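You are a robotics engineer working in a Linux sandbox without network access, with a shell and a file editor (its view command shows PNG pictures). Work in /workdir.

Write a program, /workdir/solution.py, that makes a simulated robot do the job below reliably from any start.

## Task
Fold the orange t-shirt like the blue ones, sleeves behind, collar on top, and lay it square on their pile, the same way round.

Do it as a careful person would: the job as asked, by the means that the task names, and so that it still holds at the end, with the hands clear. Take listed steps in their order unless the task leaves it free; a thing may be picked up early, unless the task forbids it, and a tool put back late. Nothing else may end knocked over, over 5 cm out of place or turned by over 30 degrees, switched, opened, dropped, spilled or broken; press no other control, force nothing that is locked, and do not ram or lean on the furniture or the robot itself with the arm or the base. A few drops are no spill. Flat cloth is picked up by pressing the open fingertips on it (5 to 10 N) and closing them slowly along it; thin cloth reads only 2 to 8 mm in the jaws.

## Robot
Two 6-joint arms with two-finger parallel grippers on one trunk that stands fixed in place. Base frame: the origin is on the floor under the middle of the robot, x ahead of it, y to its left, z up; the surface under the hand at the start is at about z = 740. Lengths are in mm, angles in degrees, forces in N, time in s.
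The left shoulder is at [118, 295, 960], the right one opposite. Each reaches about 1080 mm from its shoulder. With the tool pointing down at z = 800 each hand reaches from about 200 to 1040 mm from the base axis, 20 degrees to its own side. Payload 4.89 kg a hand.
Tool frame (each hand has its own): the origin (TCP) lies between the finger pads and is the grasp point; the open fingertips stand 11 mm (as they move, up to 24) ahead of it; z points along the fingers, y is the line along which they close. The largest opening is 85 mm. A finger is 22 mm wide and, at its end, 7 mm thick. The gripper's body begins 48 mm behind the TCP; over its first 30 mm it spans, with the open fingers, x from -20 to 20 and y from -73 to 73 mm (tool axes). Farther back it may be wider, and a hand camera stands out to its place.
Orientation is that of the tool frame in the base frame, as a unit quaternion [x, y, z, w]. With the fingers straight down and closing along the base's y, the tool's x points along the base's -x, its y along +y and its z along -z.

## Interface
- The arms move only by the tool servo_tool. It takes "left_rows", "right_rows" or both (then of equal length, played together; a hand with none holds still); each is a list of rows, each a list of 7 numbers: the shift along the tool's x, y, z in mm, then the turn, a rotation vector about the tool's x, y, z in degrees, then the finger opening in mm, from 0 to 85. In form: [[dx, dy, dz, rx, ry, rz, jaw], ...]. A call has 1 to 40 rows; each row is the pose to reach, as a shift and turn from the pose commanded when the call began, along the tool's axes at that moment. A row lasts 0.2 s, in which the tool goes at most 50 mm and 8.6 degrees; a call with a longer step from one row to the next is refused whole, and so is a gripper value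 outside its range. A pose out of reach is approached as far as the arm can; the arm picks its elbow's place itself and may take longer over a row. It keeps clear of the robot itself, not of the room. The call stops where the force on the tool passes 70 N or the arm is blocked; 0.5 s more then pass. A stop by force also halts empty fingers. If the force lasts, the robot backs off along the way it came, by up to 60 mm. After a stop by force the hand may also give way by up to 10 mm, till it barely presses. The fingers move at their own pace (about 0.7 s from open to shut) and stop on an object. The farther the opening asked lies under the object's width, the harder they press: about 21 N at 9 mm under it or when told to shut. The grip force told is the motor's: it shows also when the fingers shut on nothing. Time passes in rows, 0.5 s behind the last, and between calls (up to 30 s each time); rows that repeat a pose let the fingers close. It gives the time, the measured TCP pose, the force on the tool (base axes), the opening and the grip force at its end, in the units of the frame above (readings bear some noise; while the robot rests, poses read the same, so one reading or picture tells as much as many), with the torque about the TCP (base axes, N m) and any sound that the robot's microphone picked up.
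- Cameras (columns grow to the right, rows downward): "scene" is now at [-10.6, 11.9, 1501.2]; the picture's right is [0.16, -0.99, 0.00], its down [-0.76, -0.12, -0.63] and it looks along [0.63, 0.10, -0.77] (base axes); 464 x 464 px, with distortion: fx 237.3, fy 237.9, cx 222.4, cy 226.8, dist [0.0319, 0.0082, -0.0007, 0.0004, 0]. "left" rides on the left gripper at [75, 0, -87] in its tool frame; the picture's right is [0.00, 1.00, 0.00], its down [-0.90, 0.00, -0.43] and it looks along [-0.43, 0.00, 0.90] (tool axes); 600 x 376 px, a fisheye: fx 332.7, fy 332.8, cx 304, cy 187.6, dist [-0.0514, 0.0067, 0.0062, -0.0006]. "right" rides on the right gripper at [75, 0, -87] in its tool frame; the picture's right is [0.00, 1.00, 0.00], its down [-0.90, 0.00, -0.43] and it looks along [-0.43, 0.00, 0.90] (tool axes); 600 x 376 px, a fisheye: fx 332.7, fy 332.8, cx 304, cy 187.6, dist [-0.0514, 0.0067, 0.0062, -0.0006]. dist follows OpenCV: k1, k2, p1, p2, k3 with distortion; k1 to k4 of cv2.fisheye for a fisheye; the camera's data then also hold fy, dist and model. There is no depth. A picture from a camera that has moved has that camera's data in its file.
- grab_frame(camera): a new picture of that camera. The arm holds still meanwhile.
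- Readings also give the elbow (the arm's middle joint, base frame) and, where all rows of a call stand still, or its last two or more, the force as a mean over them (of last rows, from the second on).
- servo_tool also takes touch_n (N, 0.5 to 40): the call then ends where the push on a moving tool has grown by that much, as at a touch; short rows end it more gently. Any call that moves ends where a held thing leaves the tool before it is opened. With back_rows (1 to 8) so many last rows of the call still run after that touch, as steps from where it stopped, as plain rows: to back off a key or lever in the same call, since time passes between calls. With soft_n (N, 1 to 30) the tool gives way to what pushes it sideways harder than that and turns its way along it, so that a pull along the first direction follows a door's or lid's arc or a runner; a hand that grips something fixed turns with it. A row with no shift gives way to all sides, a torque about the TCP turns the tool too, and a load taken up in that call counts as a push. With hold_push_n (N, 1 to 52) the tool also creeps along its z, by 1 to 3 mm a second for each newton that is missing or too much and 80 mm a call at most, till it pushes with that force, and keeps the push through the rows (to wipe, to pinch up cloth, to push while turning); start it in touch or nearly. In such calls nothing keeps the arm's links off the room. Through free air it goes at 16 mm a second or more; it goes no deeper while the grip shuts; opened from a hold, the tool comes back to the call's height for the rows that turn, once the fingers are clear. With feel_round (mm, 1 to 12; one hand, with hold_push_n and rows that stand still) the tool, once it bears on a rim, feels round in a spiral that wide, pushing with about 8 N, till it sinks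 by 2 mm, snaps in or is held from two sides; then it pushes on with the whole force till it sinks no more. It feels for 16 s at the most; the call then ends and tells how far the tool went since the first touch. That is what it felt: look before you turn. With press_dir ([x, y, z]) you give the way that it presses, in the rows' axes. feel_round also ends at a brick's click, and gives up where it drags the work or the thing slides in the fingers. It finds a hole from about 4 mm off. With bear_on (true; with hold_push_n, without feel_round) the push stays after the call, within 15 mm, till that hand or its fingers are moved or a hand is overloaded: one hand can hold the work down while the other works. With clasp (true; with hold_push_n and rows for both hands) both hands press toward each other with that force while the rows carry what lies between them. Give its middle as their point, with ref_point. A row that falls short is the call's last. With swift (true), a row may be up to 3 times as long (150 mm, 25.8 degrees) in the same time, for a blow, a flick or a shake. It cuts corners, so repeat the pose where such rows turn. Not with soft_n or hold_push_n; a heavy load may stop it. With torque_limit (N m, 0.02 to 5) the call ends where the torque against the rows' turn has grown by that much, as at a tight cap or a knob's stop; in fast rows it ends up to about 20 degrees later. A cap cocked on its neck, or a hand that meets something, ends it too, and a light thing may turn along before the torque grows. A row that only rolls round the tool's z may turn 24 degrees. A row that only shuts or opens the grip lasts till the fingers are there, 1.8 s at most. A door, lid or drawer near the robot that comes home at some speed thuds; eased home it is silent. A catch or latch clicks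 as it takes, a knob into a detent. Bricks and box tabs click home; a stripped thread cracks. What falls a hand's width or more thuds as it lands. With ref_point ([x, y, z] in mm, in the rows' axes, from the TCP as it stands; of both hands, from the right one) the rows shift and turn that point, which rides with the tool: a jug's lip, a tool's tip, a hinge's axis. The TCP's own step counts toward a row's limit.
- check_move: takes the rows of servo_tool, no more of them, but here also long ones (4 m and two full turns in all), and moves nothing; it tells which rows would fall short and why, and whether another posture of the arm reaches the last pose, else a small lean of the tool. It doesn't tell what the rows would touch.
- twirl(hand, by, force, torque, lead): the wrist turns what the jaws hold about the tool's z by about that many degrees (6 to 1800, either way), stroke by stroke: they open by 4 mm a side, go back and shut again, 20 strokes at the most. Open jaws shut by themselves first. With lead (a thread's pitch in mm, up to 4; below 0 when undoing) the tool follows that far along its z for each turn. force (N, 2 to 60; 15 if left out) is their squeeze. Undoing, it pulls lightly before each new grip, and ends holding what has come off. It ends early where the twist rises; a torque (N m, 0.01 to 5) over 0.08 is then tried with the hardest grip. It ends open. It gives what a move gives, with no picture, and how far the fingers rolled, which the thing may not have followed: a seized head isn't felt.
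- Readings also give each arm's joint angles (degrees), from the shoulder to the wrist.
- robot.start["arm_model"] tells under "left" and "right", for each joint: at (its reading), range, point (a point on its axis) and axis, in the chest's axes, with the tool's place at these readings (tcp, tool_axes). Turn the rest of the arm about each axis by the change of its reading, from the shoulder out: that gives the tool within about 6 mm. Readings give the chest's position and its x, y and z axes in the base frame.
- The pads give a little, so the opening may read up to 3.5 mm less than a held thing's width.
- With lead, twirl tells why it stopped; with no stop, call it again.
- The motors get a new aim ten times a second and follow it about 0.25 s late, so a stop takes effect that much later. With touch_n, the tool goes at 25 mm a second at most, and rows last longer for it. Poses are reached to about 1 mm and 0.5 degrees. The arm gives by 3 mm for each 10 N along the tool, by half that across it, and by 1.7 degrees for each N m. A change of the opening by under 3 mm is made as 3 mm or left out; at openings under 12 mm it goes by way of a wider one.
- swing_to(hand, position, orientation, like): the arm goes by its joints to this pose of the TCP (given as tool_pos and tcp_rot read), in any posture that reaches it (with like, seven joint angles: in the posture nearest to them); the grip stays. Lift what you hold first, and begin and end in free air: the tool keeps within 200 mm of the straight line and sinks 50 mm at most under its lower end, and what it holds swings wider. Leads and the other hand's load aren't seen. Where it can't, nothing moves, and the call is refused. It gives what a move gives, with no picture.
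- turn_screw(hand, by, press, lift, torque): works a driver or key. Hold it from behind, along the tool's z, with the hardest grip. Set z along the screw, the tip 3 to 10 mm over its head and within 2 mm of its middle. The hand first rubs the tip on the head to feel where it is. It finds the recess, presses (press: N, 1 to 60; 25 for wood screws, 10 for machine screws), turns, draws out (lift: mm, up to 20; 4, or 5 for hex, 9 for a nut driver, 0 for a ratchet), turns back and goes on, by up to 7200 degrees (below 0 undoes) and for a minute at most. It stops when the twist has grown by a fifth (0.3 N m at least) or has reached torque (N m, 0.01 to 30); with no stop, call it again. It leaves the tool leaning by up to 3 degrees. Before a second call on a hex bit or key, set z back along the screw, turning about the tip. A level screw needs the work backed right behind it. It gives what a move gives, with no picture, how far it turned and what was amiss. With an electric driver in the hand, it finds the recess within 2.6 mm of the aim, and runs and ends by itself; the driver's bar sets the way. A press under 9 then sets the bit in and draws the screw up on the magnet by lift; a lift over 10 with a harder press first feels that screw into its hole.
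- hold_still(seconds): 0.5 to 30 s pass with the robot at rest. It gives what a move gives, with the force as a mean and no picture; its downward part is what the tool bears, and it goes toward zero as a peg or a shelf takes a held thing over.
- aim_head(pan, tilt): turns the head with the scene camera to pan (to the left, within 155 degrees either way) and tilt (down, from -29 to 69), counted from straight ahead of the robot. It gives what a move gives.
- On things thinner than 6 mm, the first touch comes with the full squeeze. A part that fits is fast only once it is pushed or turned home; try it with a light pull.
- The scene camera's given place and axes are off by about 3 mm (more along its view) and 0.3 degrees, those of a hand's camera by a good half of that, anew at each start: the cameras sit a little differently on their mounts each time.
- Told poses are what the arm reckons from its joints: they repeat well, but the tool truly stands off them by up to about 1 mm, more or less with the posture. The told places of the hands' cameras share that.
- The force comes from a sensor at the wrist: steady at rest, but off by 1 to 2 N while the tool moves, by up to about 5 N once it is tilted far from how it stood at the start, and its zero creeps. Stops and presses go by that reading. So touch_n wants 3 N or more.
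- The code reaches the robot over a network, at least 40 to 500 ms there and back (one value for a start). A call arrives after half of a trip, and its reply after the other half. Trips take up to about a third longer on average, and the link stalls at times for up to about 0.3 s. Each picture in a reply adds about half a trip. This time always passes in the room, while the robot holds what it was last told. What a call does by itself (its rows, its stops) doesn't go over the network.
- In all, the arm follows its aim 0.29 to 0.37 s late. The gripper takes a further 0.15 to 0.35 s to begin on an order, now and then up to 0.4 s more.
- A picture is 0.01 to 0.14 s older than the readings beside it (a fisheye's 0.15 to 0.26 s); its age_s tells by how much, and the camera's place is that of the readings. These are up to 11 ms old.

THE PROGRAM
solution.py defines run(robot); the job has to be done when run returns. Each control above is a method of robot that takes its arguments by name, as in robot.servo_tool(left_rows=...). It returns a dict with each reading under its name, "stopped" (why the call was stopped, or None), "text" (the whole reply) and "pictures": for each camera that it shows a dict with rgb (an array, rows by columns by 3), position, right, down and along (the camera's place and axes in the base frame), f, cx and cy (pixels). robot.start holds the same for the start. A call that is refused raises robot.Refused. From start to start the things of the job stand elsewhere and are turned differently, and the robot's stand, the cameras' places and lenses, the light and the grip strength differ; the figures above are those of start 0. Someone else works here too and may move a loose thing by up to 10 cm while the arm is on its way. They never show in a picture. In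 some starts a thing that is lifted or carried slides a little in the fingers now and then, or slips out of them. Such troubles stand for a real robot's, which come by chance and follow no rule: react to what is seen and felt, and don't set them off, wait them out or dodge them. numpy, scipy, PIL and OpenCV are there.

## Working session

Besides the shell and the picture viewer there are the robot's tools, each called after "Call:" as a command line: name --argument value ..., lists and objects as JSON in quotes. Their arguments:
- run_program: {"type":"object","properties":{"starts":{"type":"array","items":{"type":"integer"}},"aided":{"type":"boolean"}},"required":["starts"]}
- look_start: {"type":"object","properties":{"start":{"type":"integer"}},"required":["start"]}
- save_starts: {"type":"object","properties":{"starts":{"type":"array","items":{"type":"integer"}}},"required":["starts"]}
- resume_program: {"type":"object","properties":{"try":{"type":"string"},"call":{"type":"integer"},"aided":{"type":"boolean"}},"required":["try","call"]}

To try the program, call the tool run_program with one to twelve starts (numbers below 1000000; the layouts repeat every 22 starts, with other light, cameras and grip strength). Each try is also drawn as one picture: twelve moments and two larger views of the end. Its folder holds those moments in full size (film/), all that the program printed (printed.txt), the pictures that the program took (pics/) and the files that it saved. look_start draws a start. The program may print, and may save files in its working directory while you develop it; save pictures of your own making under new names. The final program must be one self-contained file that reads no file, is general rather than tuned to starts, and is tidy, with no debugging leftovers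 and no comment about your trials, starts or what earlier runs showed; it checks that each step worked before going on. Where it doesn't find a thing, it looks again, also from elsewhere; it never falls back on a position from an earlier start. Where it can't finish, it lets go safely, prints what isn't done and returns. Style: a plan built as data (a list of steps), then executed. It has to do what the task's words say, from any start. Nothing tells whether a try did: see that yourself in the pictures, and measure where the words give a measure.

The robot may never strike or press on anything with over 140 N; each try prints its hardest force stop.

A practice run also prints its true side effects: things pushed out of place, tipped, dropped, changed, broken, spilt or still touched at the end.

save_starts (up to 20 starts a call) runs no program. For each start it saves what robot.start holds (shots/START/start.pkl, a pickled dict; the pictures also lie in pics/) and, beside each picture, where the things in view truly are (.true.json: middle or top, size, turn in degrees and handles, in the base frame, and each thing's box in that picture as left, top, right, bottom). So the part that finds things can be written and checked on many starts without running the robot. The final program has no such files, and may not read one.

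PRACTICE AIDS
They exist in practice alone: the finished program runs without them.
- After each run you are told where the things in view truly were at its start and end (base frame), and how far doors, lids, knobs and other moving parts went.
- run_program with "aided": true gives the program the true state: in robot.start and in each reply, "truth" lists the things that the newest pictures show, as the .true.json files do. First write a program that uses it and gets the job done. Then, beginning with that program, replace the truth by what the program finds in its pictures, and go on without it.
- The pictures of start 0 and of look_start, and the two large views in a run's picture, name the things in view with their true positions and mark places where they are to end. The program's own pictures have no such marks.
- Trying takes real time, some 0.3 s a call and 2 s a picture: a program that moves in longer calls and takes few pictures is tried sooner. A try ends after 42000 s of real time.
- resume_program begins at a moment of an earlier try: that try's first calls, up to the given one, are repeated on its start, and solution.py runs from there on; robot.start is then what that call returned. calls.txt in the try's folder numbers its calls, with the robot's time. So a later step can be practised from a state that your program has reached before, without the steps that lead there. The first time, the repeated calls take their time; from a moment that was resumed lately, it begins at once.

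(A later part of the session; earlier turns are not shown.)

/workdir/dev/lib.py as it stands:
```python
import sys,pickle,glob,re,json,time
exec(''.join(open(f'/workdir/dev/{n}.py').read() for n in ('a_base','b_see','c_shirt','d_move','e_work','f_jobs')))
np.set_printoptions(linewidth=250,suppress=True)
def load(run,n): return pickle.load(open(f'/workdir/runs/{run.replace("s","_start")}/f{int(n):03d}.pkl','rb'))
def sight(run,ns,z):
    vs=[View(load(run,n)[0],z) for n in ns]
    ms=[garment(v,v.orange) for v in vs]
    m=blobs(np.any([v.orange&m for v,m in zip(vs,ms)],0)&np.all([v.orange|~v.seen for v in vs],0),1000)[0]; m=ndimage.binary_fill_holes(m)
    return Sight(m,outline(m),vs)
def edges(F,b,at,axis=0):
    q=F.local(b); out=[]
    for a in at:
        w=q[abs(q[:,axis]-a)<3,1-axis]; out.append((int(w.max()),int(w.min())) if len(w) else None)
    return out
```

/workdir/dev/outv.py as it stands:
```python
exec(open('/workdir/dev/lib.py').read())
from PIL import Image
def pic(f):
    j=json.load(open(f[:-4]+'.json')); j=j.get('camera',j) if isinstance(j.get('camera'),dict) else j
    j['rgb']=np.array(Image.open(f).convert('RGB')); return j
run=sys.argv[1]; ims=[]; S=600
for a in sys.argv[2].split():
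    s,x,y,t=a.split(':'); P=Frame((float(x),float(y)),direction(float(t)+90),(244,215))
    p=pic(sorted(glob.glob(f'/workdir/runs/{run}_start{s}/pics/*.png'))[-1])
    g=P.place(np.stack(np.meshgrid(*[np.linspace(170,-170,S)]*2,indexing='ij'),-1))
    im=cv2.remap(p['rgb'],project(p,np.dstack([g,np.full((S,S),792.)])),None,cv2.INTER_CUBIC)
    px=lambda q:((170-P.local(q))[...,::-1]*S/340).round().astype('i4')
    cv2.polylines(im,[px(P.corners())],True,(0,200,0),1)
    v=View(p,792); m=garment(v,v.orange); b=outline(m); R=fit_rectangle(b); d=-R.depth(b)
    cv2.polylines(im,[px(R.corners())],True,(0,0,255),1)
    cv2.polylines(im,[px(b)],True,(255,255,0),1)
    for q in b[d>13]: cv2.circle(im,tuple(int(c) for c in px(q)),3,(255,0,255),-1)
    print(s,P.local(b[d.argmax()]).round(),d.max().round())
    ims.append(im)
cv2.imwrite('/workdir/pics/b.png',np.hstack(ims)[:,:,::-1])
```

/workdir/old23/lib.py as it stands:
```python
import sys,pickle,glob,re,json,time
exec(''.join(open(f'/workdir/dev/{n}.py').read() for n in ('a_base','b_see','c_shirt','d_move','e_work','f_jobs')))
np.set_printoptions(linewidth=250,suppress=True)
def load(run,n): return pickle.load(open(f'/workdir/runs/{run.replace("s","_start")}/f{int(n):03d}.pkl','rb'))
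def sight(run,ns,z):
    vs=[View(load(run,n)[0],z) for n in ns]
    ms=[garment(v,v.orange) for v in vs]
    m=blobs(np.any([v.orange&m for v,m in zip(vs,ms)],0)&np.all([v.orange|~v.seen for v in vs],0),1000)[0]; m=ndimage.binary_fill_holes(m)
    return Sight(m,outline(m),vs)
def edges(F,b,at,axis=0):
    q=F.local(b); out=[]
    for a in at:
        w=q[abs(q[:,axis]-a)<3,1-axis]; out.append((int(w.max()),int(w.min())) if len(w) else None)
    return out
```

```bash
cd /workdir && python3 dev/endv.py 024 "2014:596:-416:-99 2015:398:-240:-114 2016:804:-303:-85 2017:654:-383:-68 2018:615:-305:-77 2019:463:-179:-120 2020:825:-300:-63 2021:630:-306:-63 2022:455:-338:-66 2023:617:-291:-104 2024:568:-217:-66 2025:485:-506:-95"
```

```text
2014 beyond collar/fold/left/right [ -5.   0.   8. -16.] size [-12.  -9.] turn -0.1 out 39 fill 0.76
2015 beyond collar/fold/left/right [  8. -13. -11.  16.] size [-8. -0.] turn -2.6 out 6 fill 0.94
2016 beyond collar/fold/left/right [-1. -5. -4. -3.] size [-12.  -9.] turn 0.8 out 17 fill 0.9
2017 beyond collar/fold/left/right [-0. -4.  1. -4.] size [-7. -4.] turn -1.0 out 6 fill 0.97
2018 beyond collar/fold/left/right [ 4. -1. -4.  2.] size [-2. -4.] turn 0.4 out 6 fill 0.96
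2019 beyond collar/fold/left/right [-1. -7. -5. 12.] size [-12.   6.] turn -1.5 out 19 fill 0.9
2020 beyond collar/fold/left/right [-3.  3.  4. -2.] size [-6.  3.] turn 1.6 out 5 fill 0.96
2021 beyond collar/fold/left/right [ 3. -7. -8. -9.] size [-12. -20.] turn 3.1 out 7 fill 0.96
2022 beyond collar/fold/left/right [ 6. -6. 14. -6.] size [-3.  5.] turn 0.4 out 11 fill 0.93
2023 beyond collar/fold/left/right [-3. -3. -7. 17.] size [-6.  1.] turn -2.9 out 8 fill 0.94
2024 beyond collar/fold/left/right [  7. -13. -11.  11.] size [-9. -1.] turn -0.9 out 6 fill 0.94
2025 beyond collar/fold/left/right [ -4.  -9.   7. -18.] size [-18. -13.] turn 0.0 out 14 fill 0.94
```

View /workdir/pics/a.png

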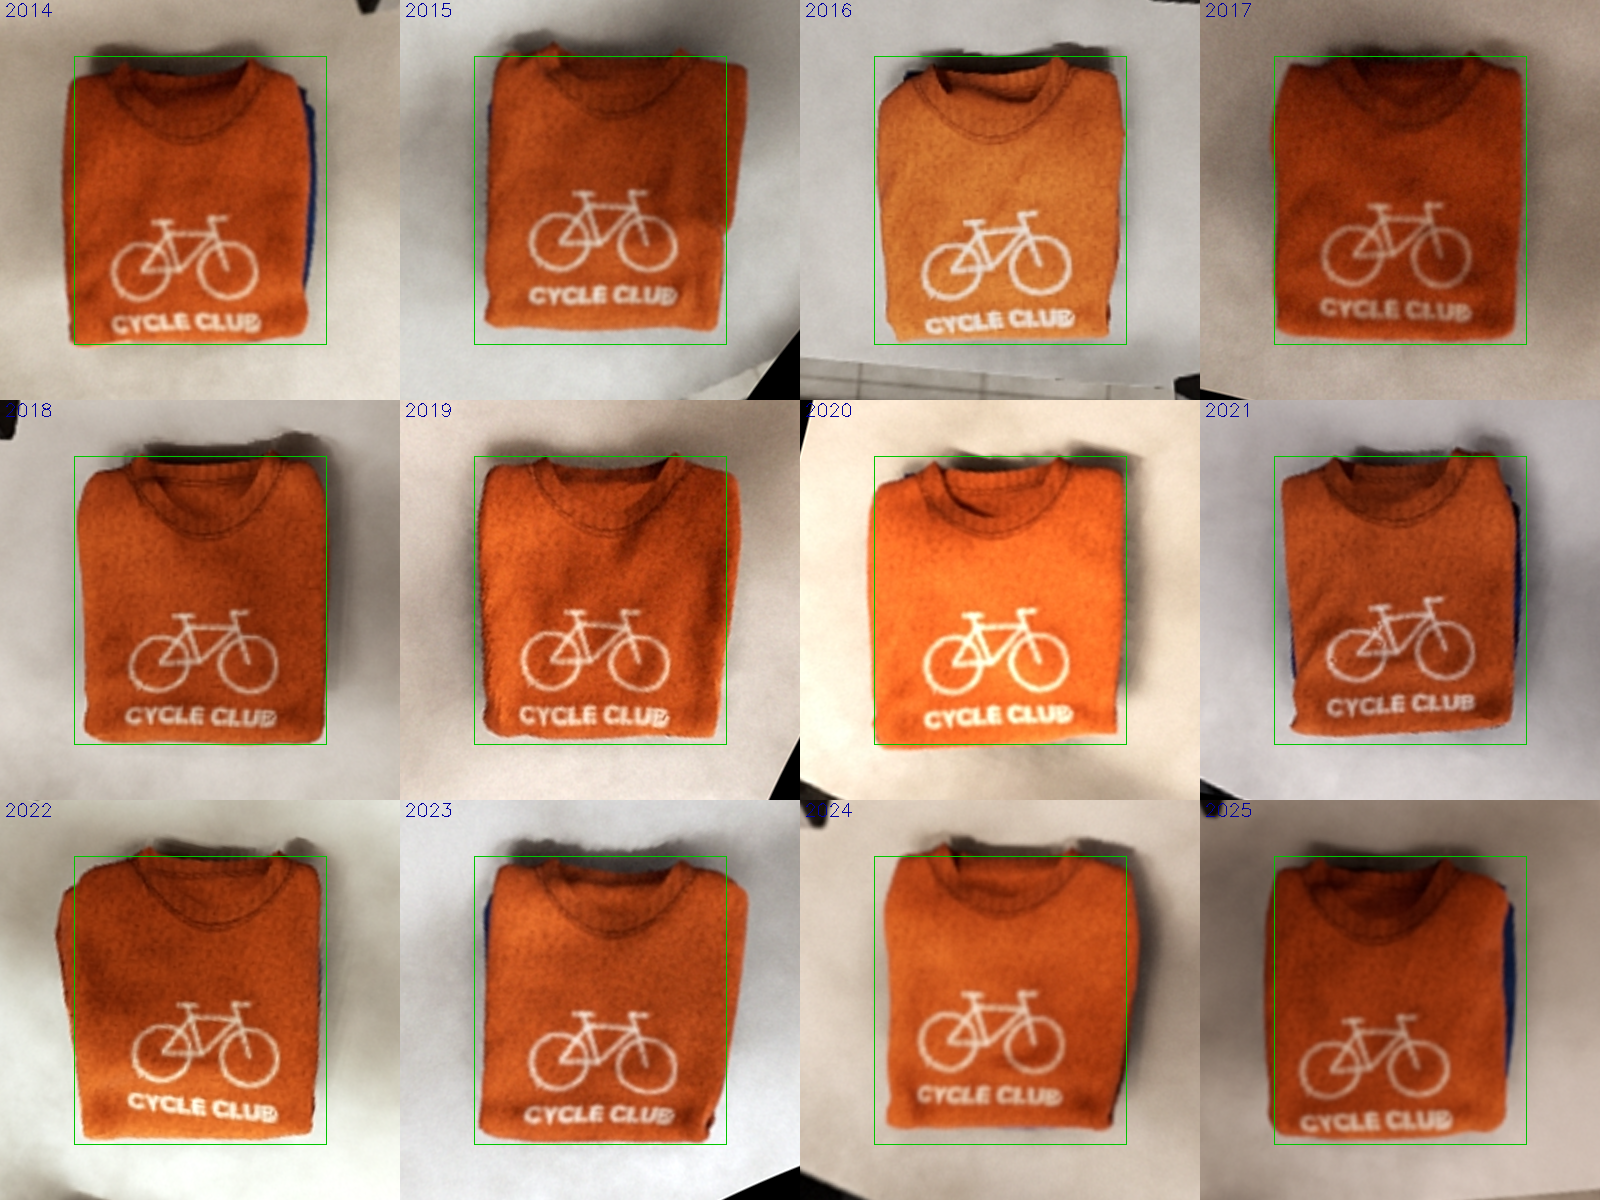

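```bash
cd /workdir && python3 dev/outv.py 024 "2014:596:-416:-99 2016:804:-303:-85 2019:463:-179:-120"; cmp solution.py old23/solution_final.py && echo same; python3 /tmp/lint.py; wc -l solution.py; grep -n "open(\|imread\|imwrite\|truth\|note(\|snap(\|dev_" solution.py; tail -45 solution.py; grep -L "zzzz" runs/02[34]_start*/printed.txt | while read f; do echo "$f $(grep -c . $f) $(grep -c -i 'slip\|not done' $f)"; done
```

```text
2014 [-122.   97.] 39.0
2016 [-115.  -81.] 17.0
2019 [-114.   79.] 19.0
same
unused globals ['SHOULDER', 'UPPER_SLEEVE', 'NECK']
unused defs []
unused attrs set()
longest [139, 140, 142, 142, 143, 143, 144, 145, 145, 149, 157, 159]
1634 solution.py
1357:def check_open(work):
    if work.on_pile:
        check_on_pile(work)


# ---------------------------------------------------------------- the plan

# A step is tried so many times; if it has not worked by then, the work is taken up again at an earlier step, if any.
Step = namedtuple("Step", "name action check tries resume_at", defaults=(None,))
AFRESH = "open the shirt out"

PLAN = [
    Step("find the table, the pile and the shirt", survey, check_survey, 3),
    Step(AFRESH, open_out, check_open, 25),
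    Step("have the pile in its own place", put_pile_back, check_pile_back, 4),
    Step("lay the shirt flat, face down", lay_flat, check_flat, 4, AFRESH),
    Step("fold one side and its sleeve in", partial(fold_side, count=1), partial(check_side, count=1), 4, AFRESH),
    Step("fold the other side and its sleeve in", partial(fold_side, count=2), partial(check_side, count=2), 4, AFRESH),
    Step("fold the shirt in half", fold_in_half, check_packet, 3, AFRESH),
    Step("have the pile within reach of both hands", draw_pile_near, check_reach, 4),
    Step("lay the shirt square on the pile, collar on top", lay_on_pile, check_on_pile, 3, AFRESH),
    Step("leave the pile where it stood", put_pile_back, check_pile_back, 4, AFRESH),
]
LAST_FRESH_START, TIME_LIMIT = 1200.0, 1700.0


def run(robot):
    work, names, index, tries = Worker(robot), [step.name for step in PLAN], 0, 0
    while index < len(PLAN):
        step = PLAN[index]
        try:
            step.action(work)
            step.check(work)
            index, tries = index + 1, 0
        except (Setback, robot.Refused) as setback:
            print(f"Setback ({step.name}): {setback}.")
            work.free_hands()
            tries += 1
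            stuck = tries == step.tries or isinstance(setback, Spoilt) and step.resume_at
            if stuck and step.resume_at and work.reading["t"] < LAST_FRESH_START:
                index, tries, work.spoilt, work.sight = names.index(step.resume_at), 0, True, None
            elif stuck or work.reading["t"] > TIME_LIMIT:
                with suppress(Setback, robot.Refused):
                    put_pile_back(work)
                print("Not done:", "; ".join(names[index:]))
                return
runs/023_start2002/printed.txt 0 0
runs/023_start2003/printed.txt 0 0
runs/023_start2004/printed.txt 1 0
runs/023_start2005/printed.txt 7 0
runs/023_start2006/printed.txt 0 0
runs/023_start2007/printed.txt 0 0
runs/023_start2008/printed.txt 0 0
runs/023_start2009/printed.txt 0 0
runs/023_start2010/printed.txt 0 0
runs/023_start2011/printed.txt 1 0
runs/023_start2012/printed.txt 20 0
runs/023_start2013/printed.txt 2 0
runs/024_start2014/printed.txt 0 0
runs/024_start2015/printed.txt 0 0
runs/024_start2016/printed.txt 2 0
runs/024_start2017/printed.txt 1 0
runs/024_start2018/printed.txt 1 0
runs/024_start2019/printed.txt 0 0
runs/024_start2020/printed.txt 0 0
runs/024_start2021/printed.txt 0 0
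runs/024_start2022/printed.txt 0 0
runs/024_start2023/printed.txt 0 0
runs/024_start2024/printed.txt 0 0
runs/024_start2025/printed.txt 0 0
```

View /workdir/pics/b.png

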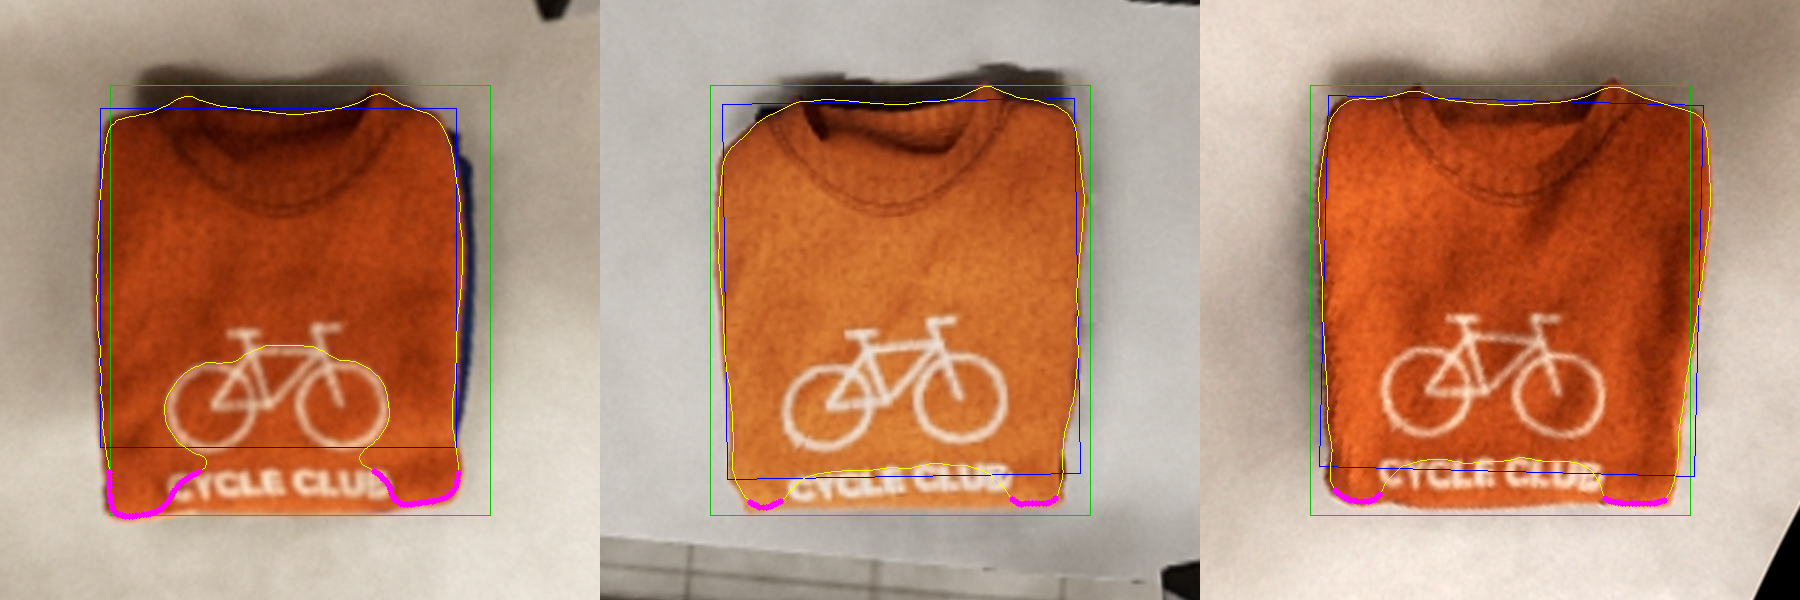

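View /workdir/runs/024_start2024/film.png

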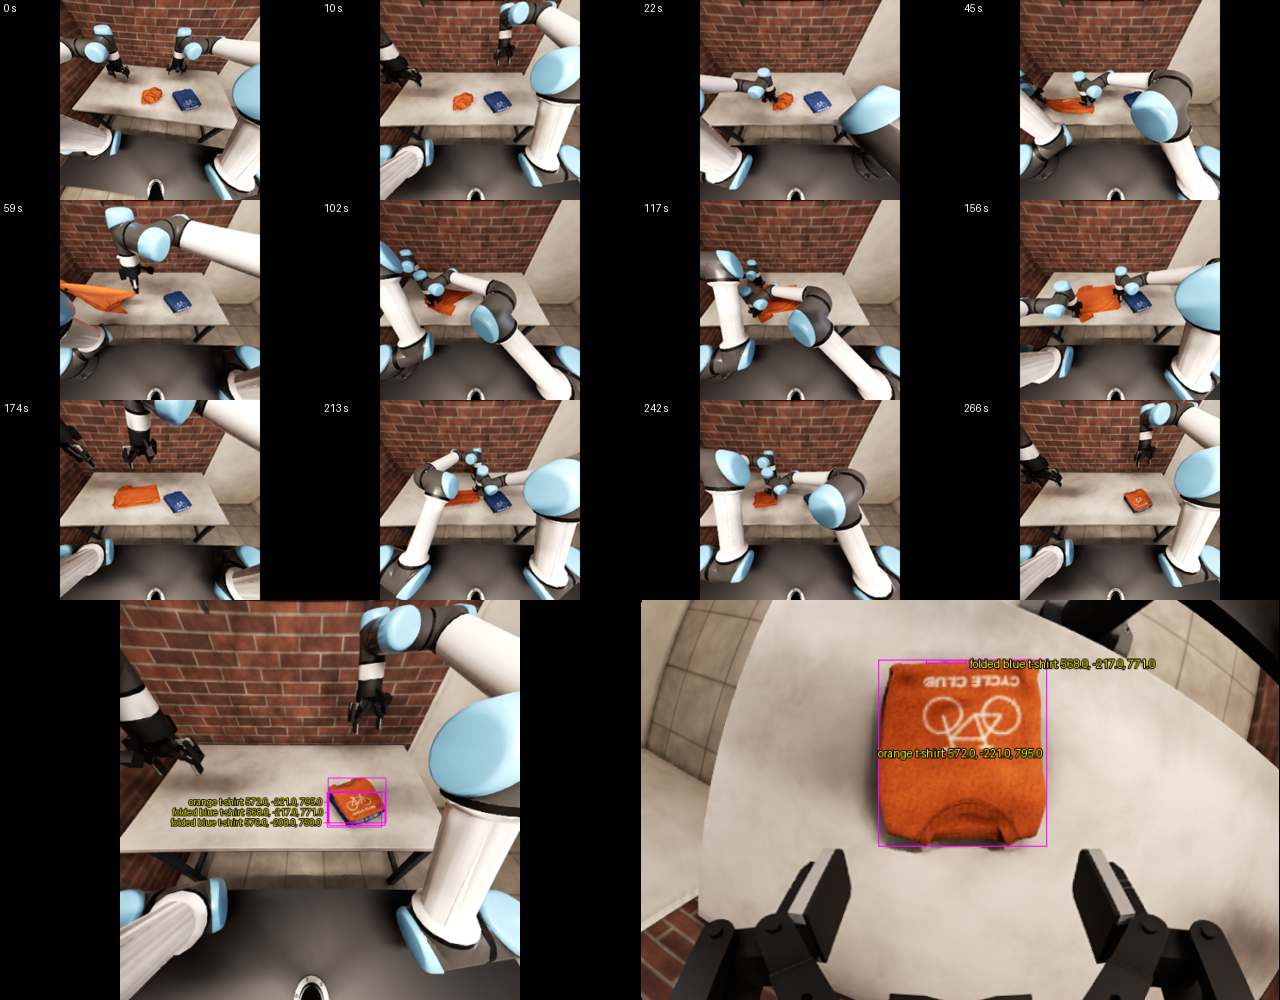

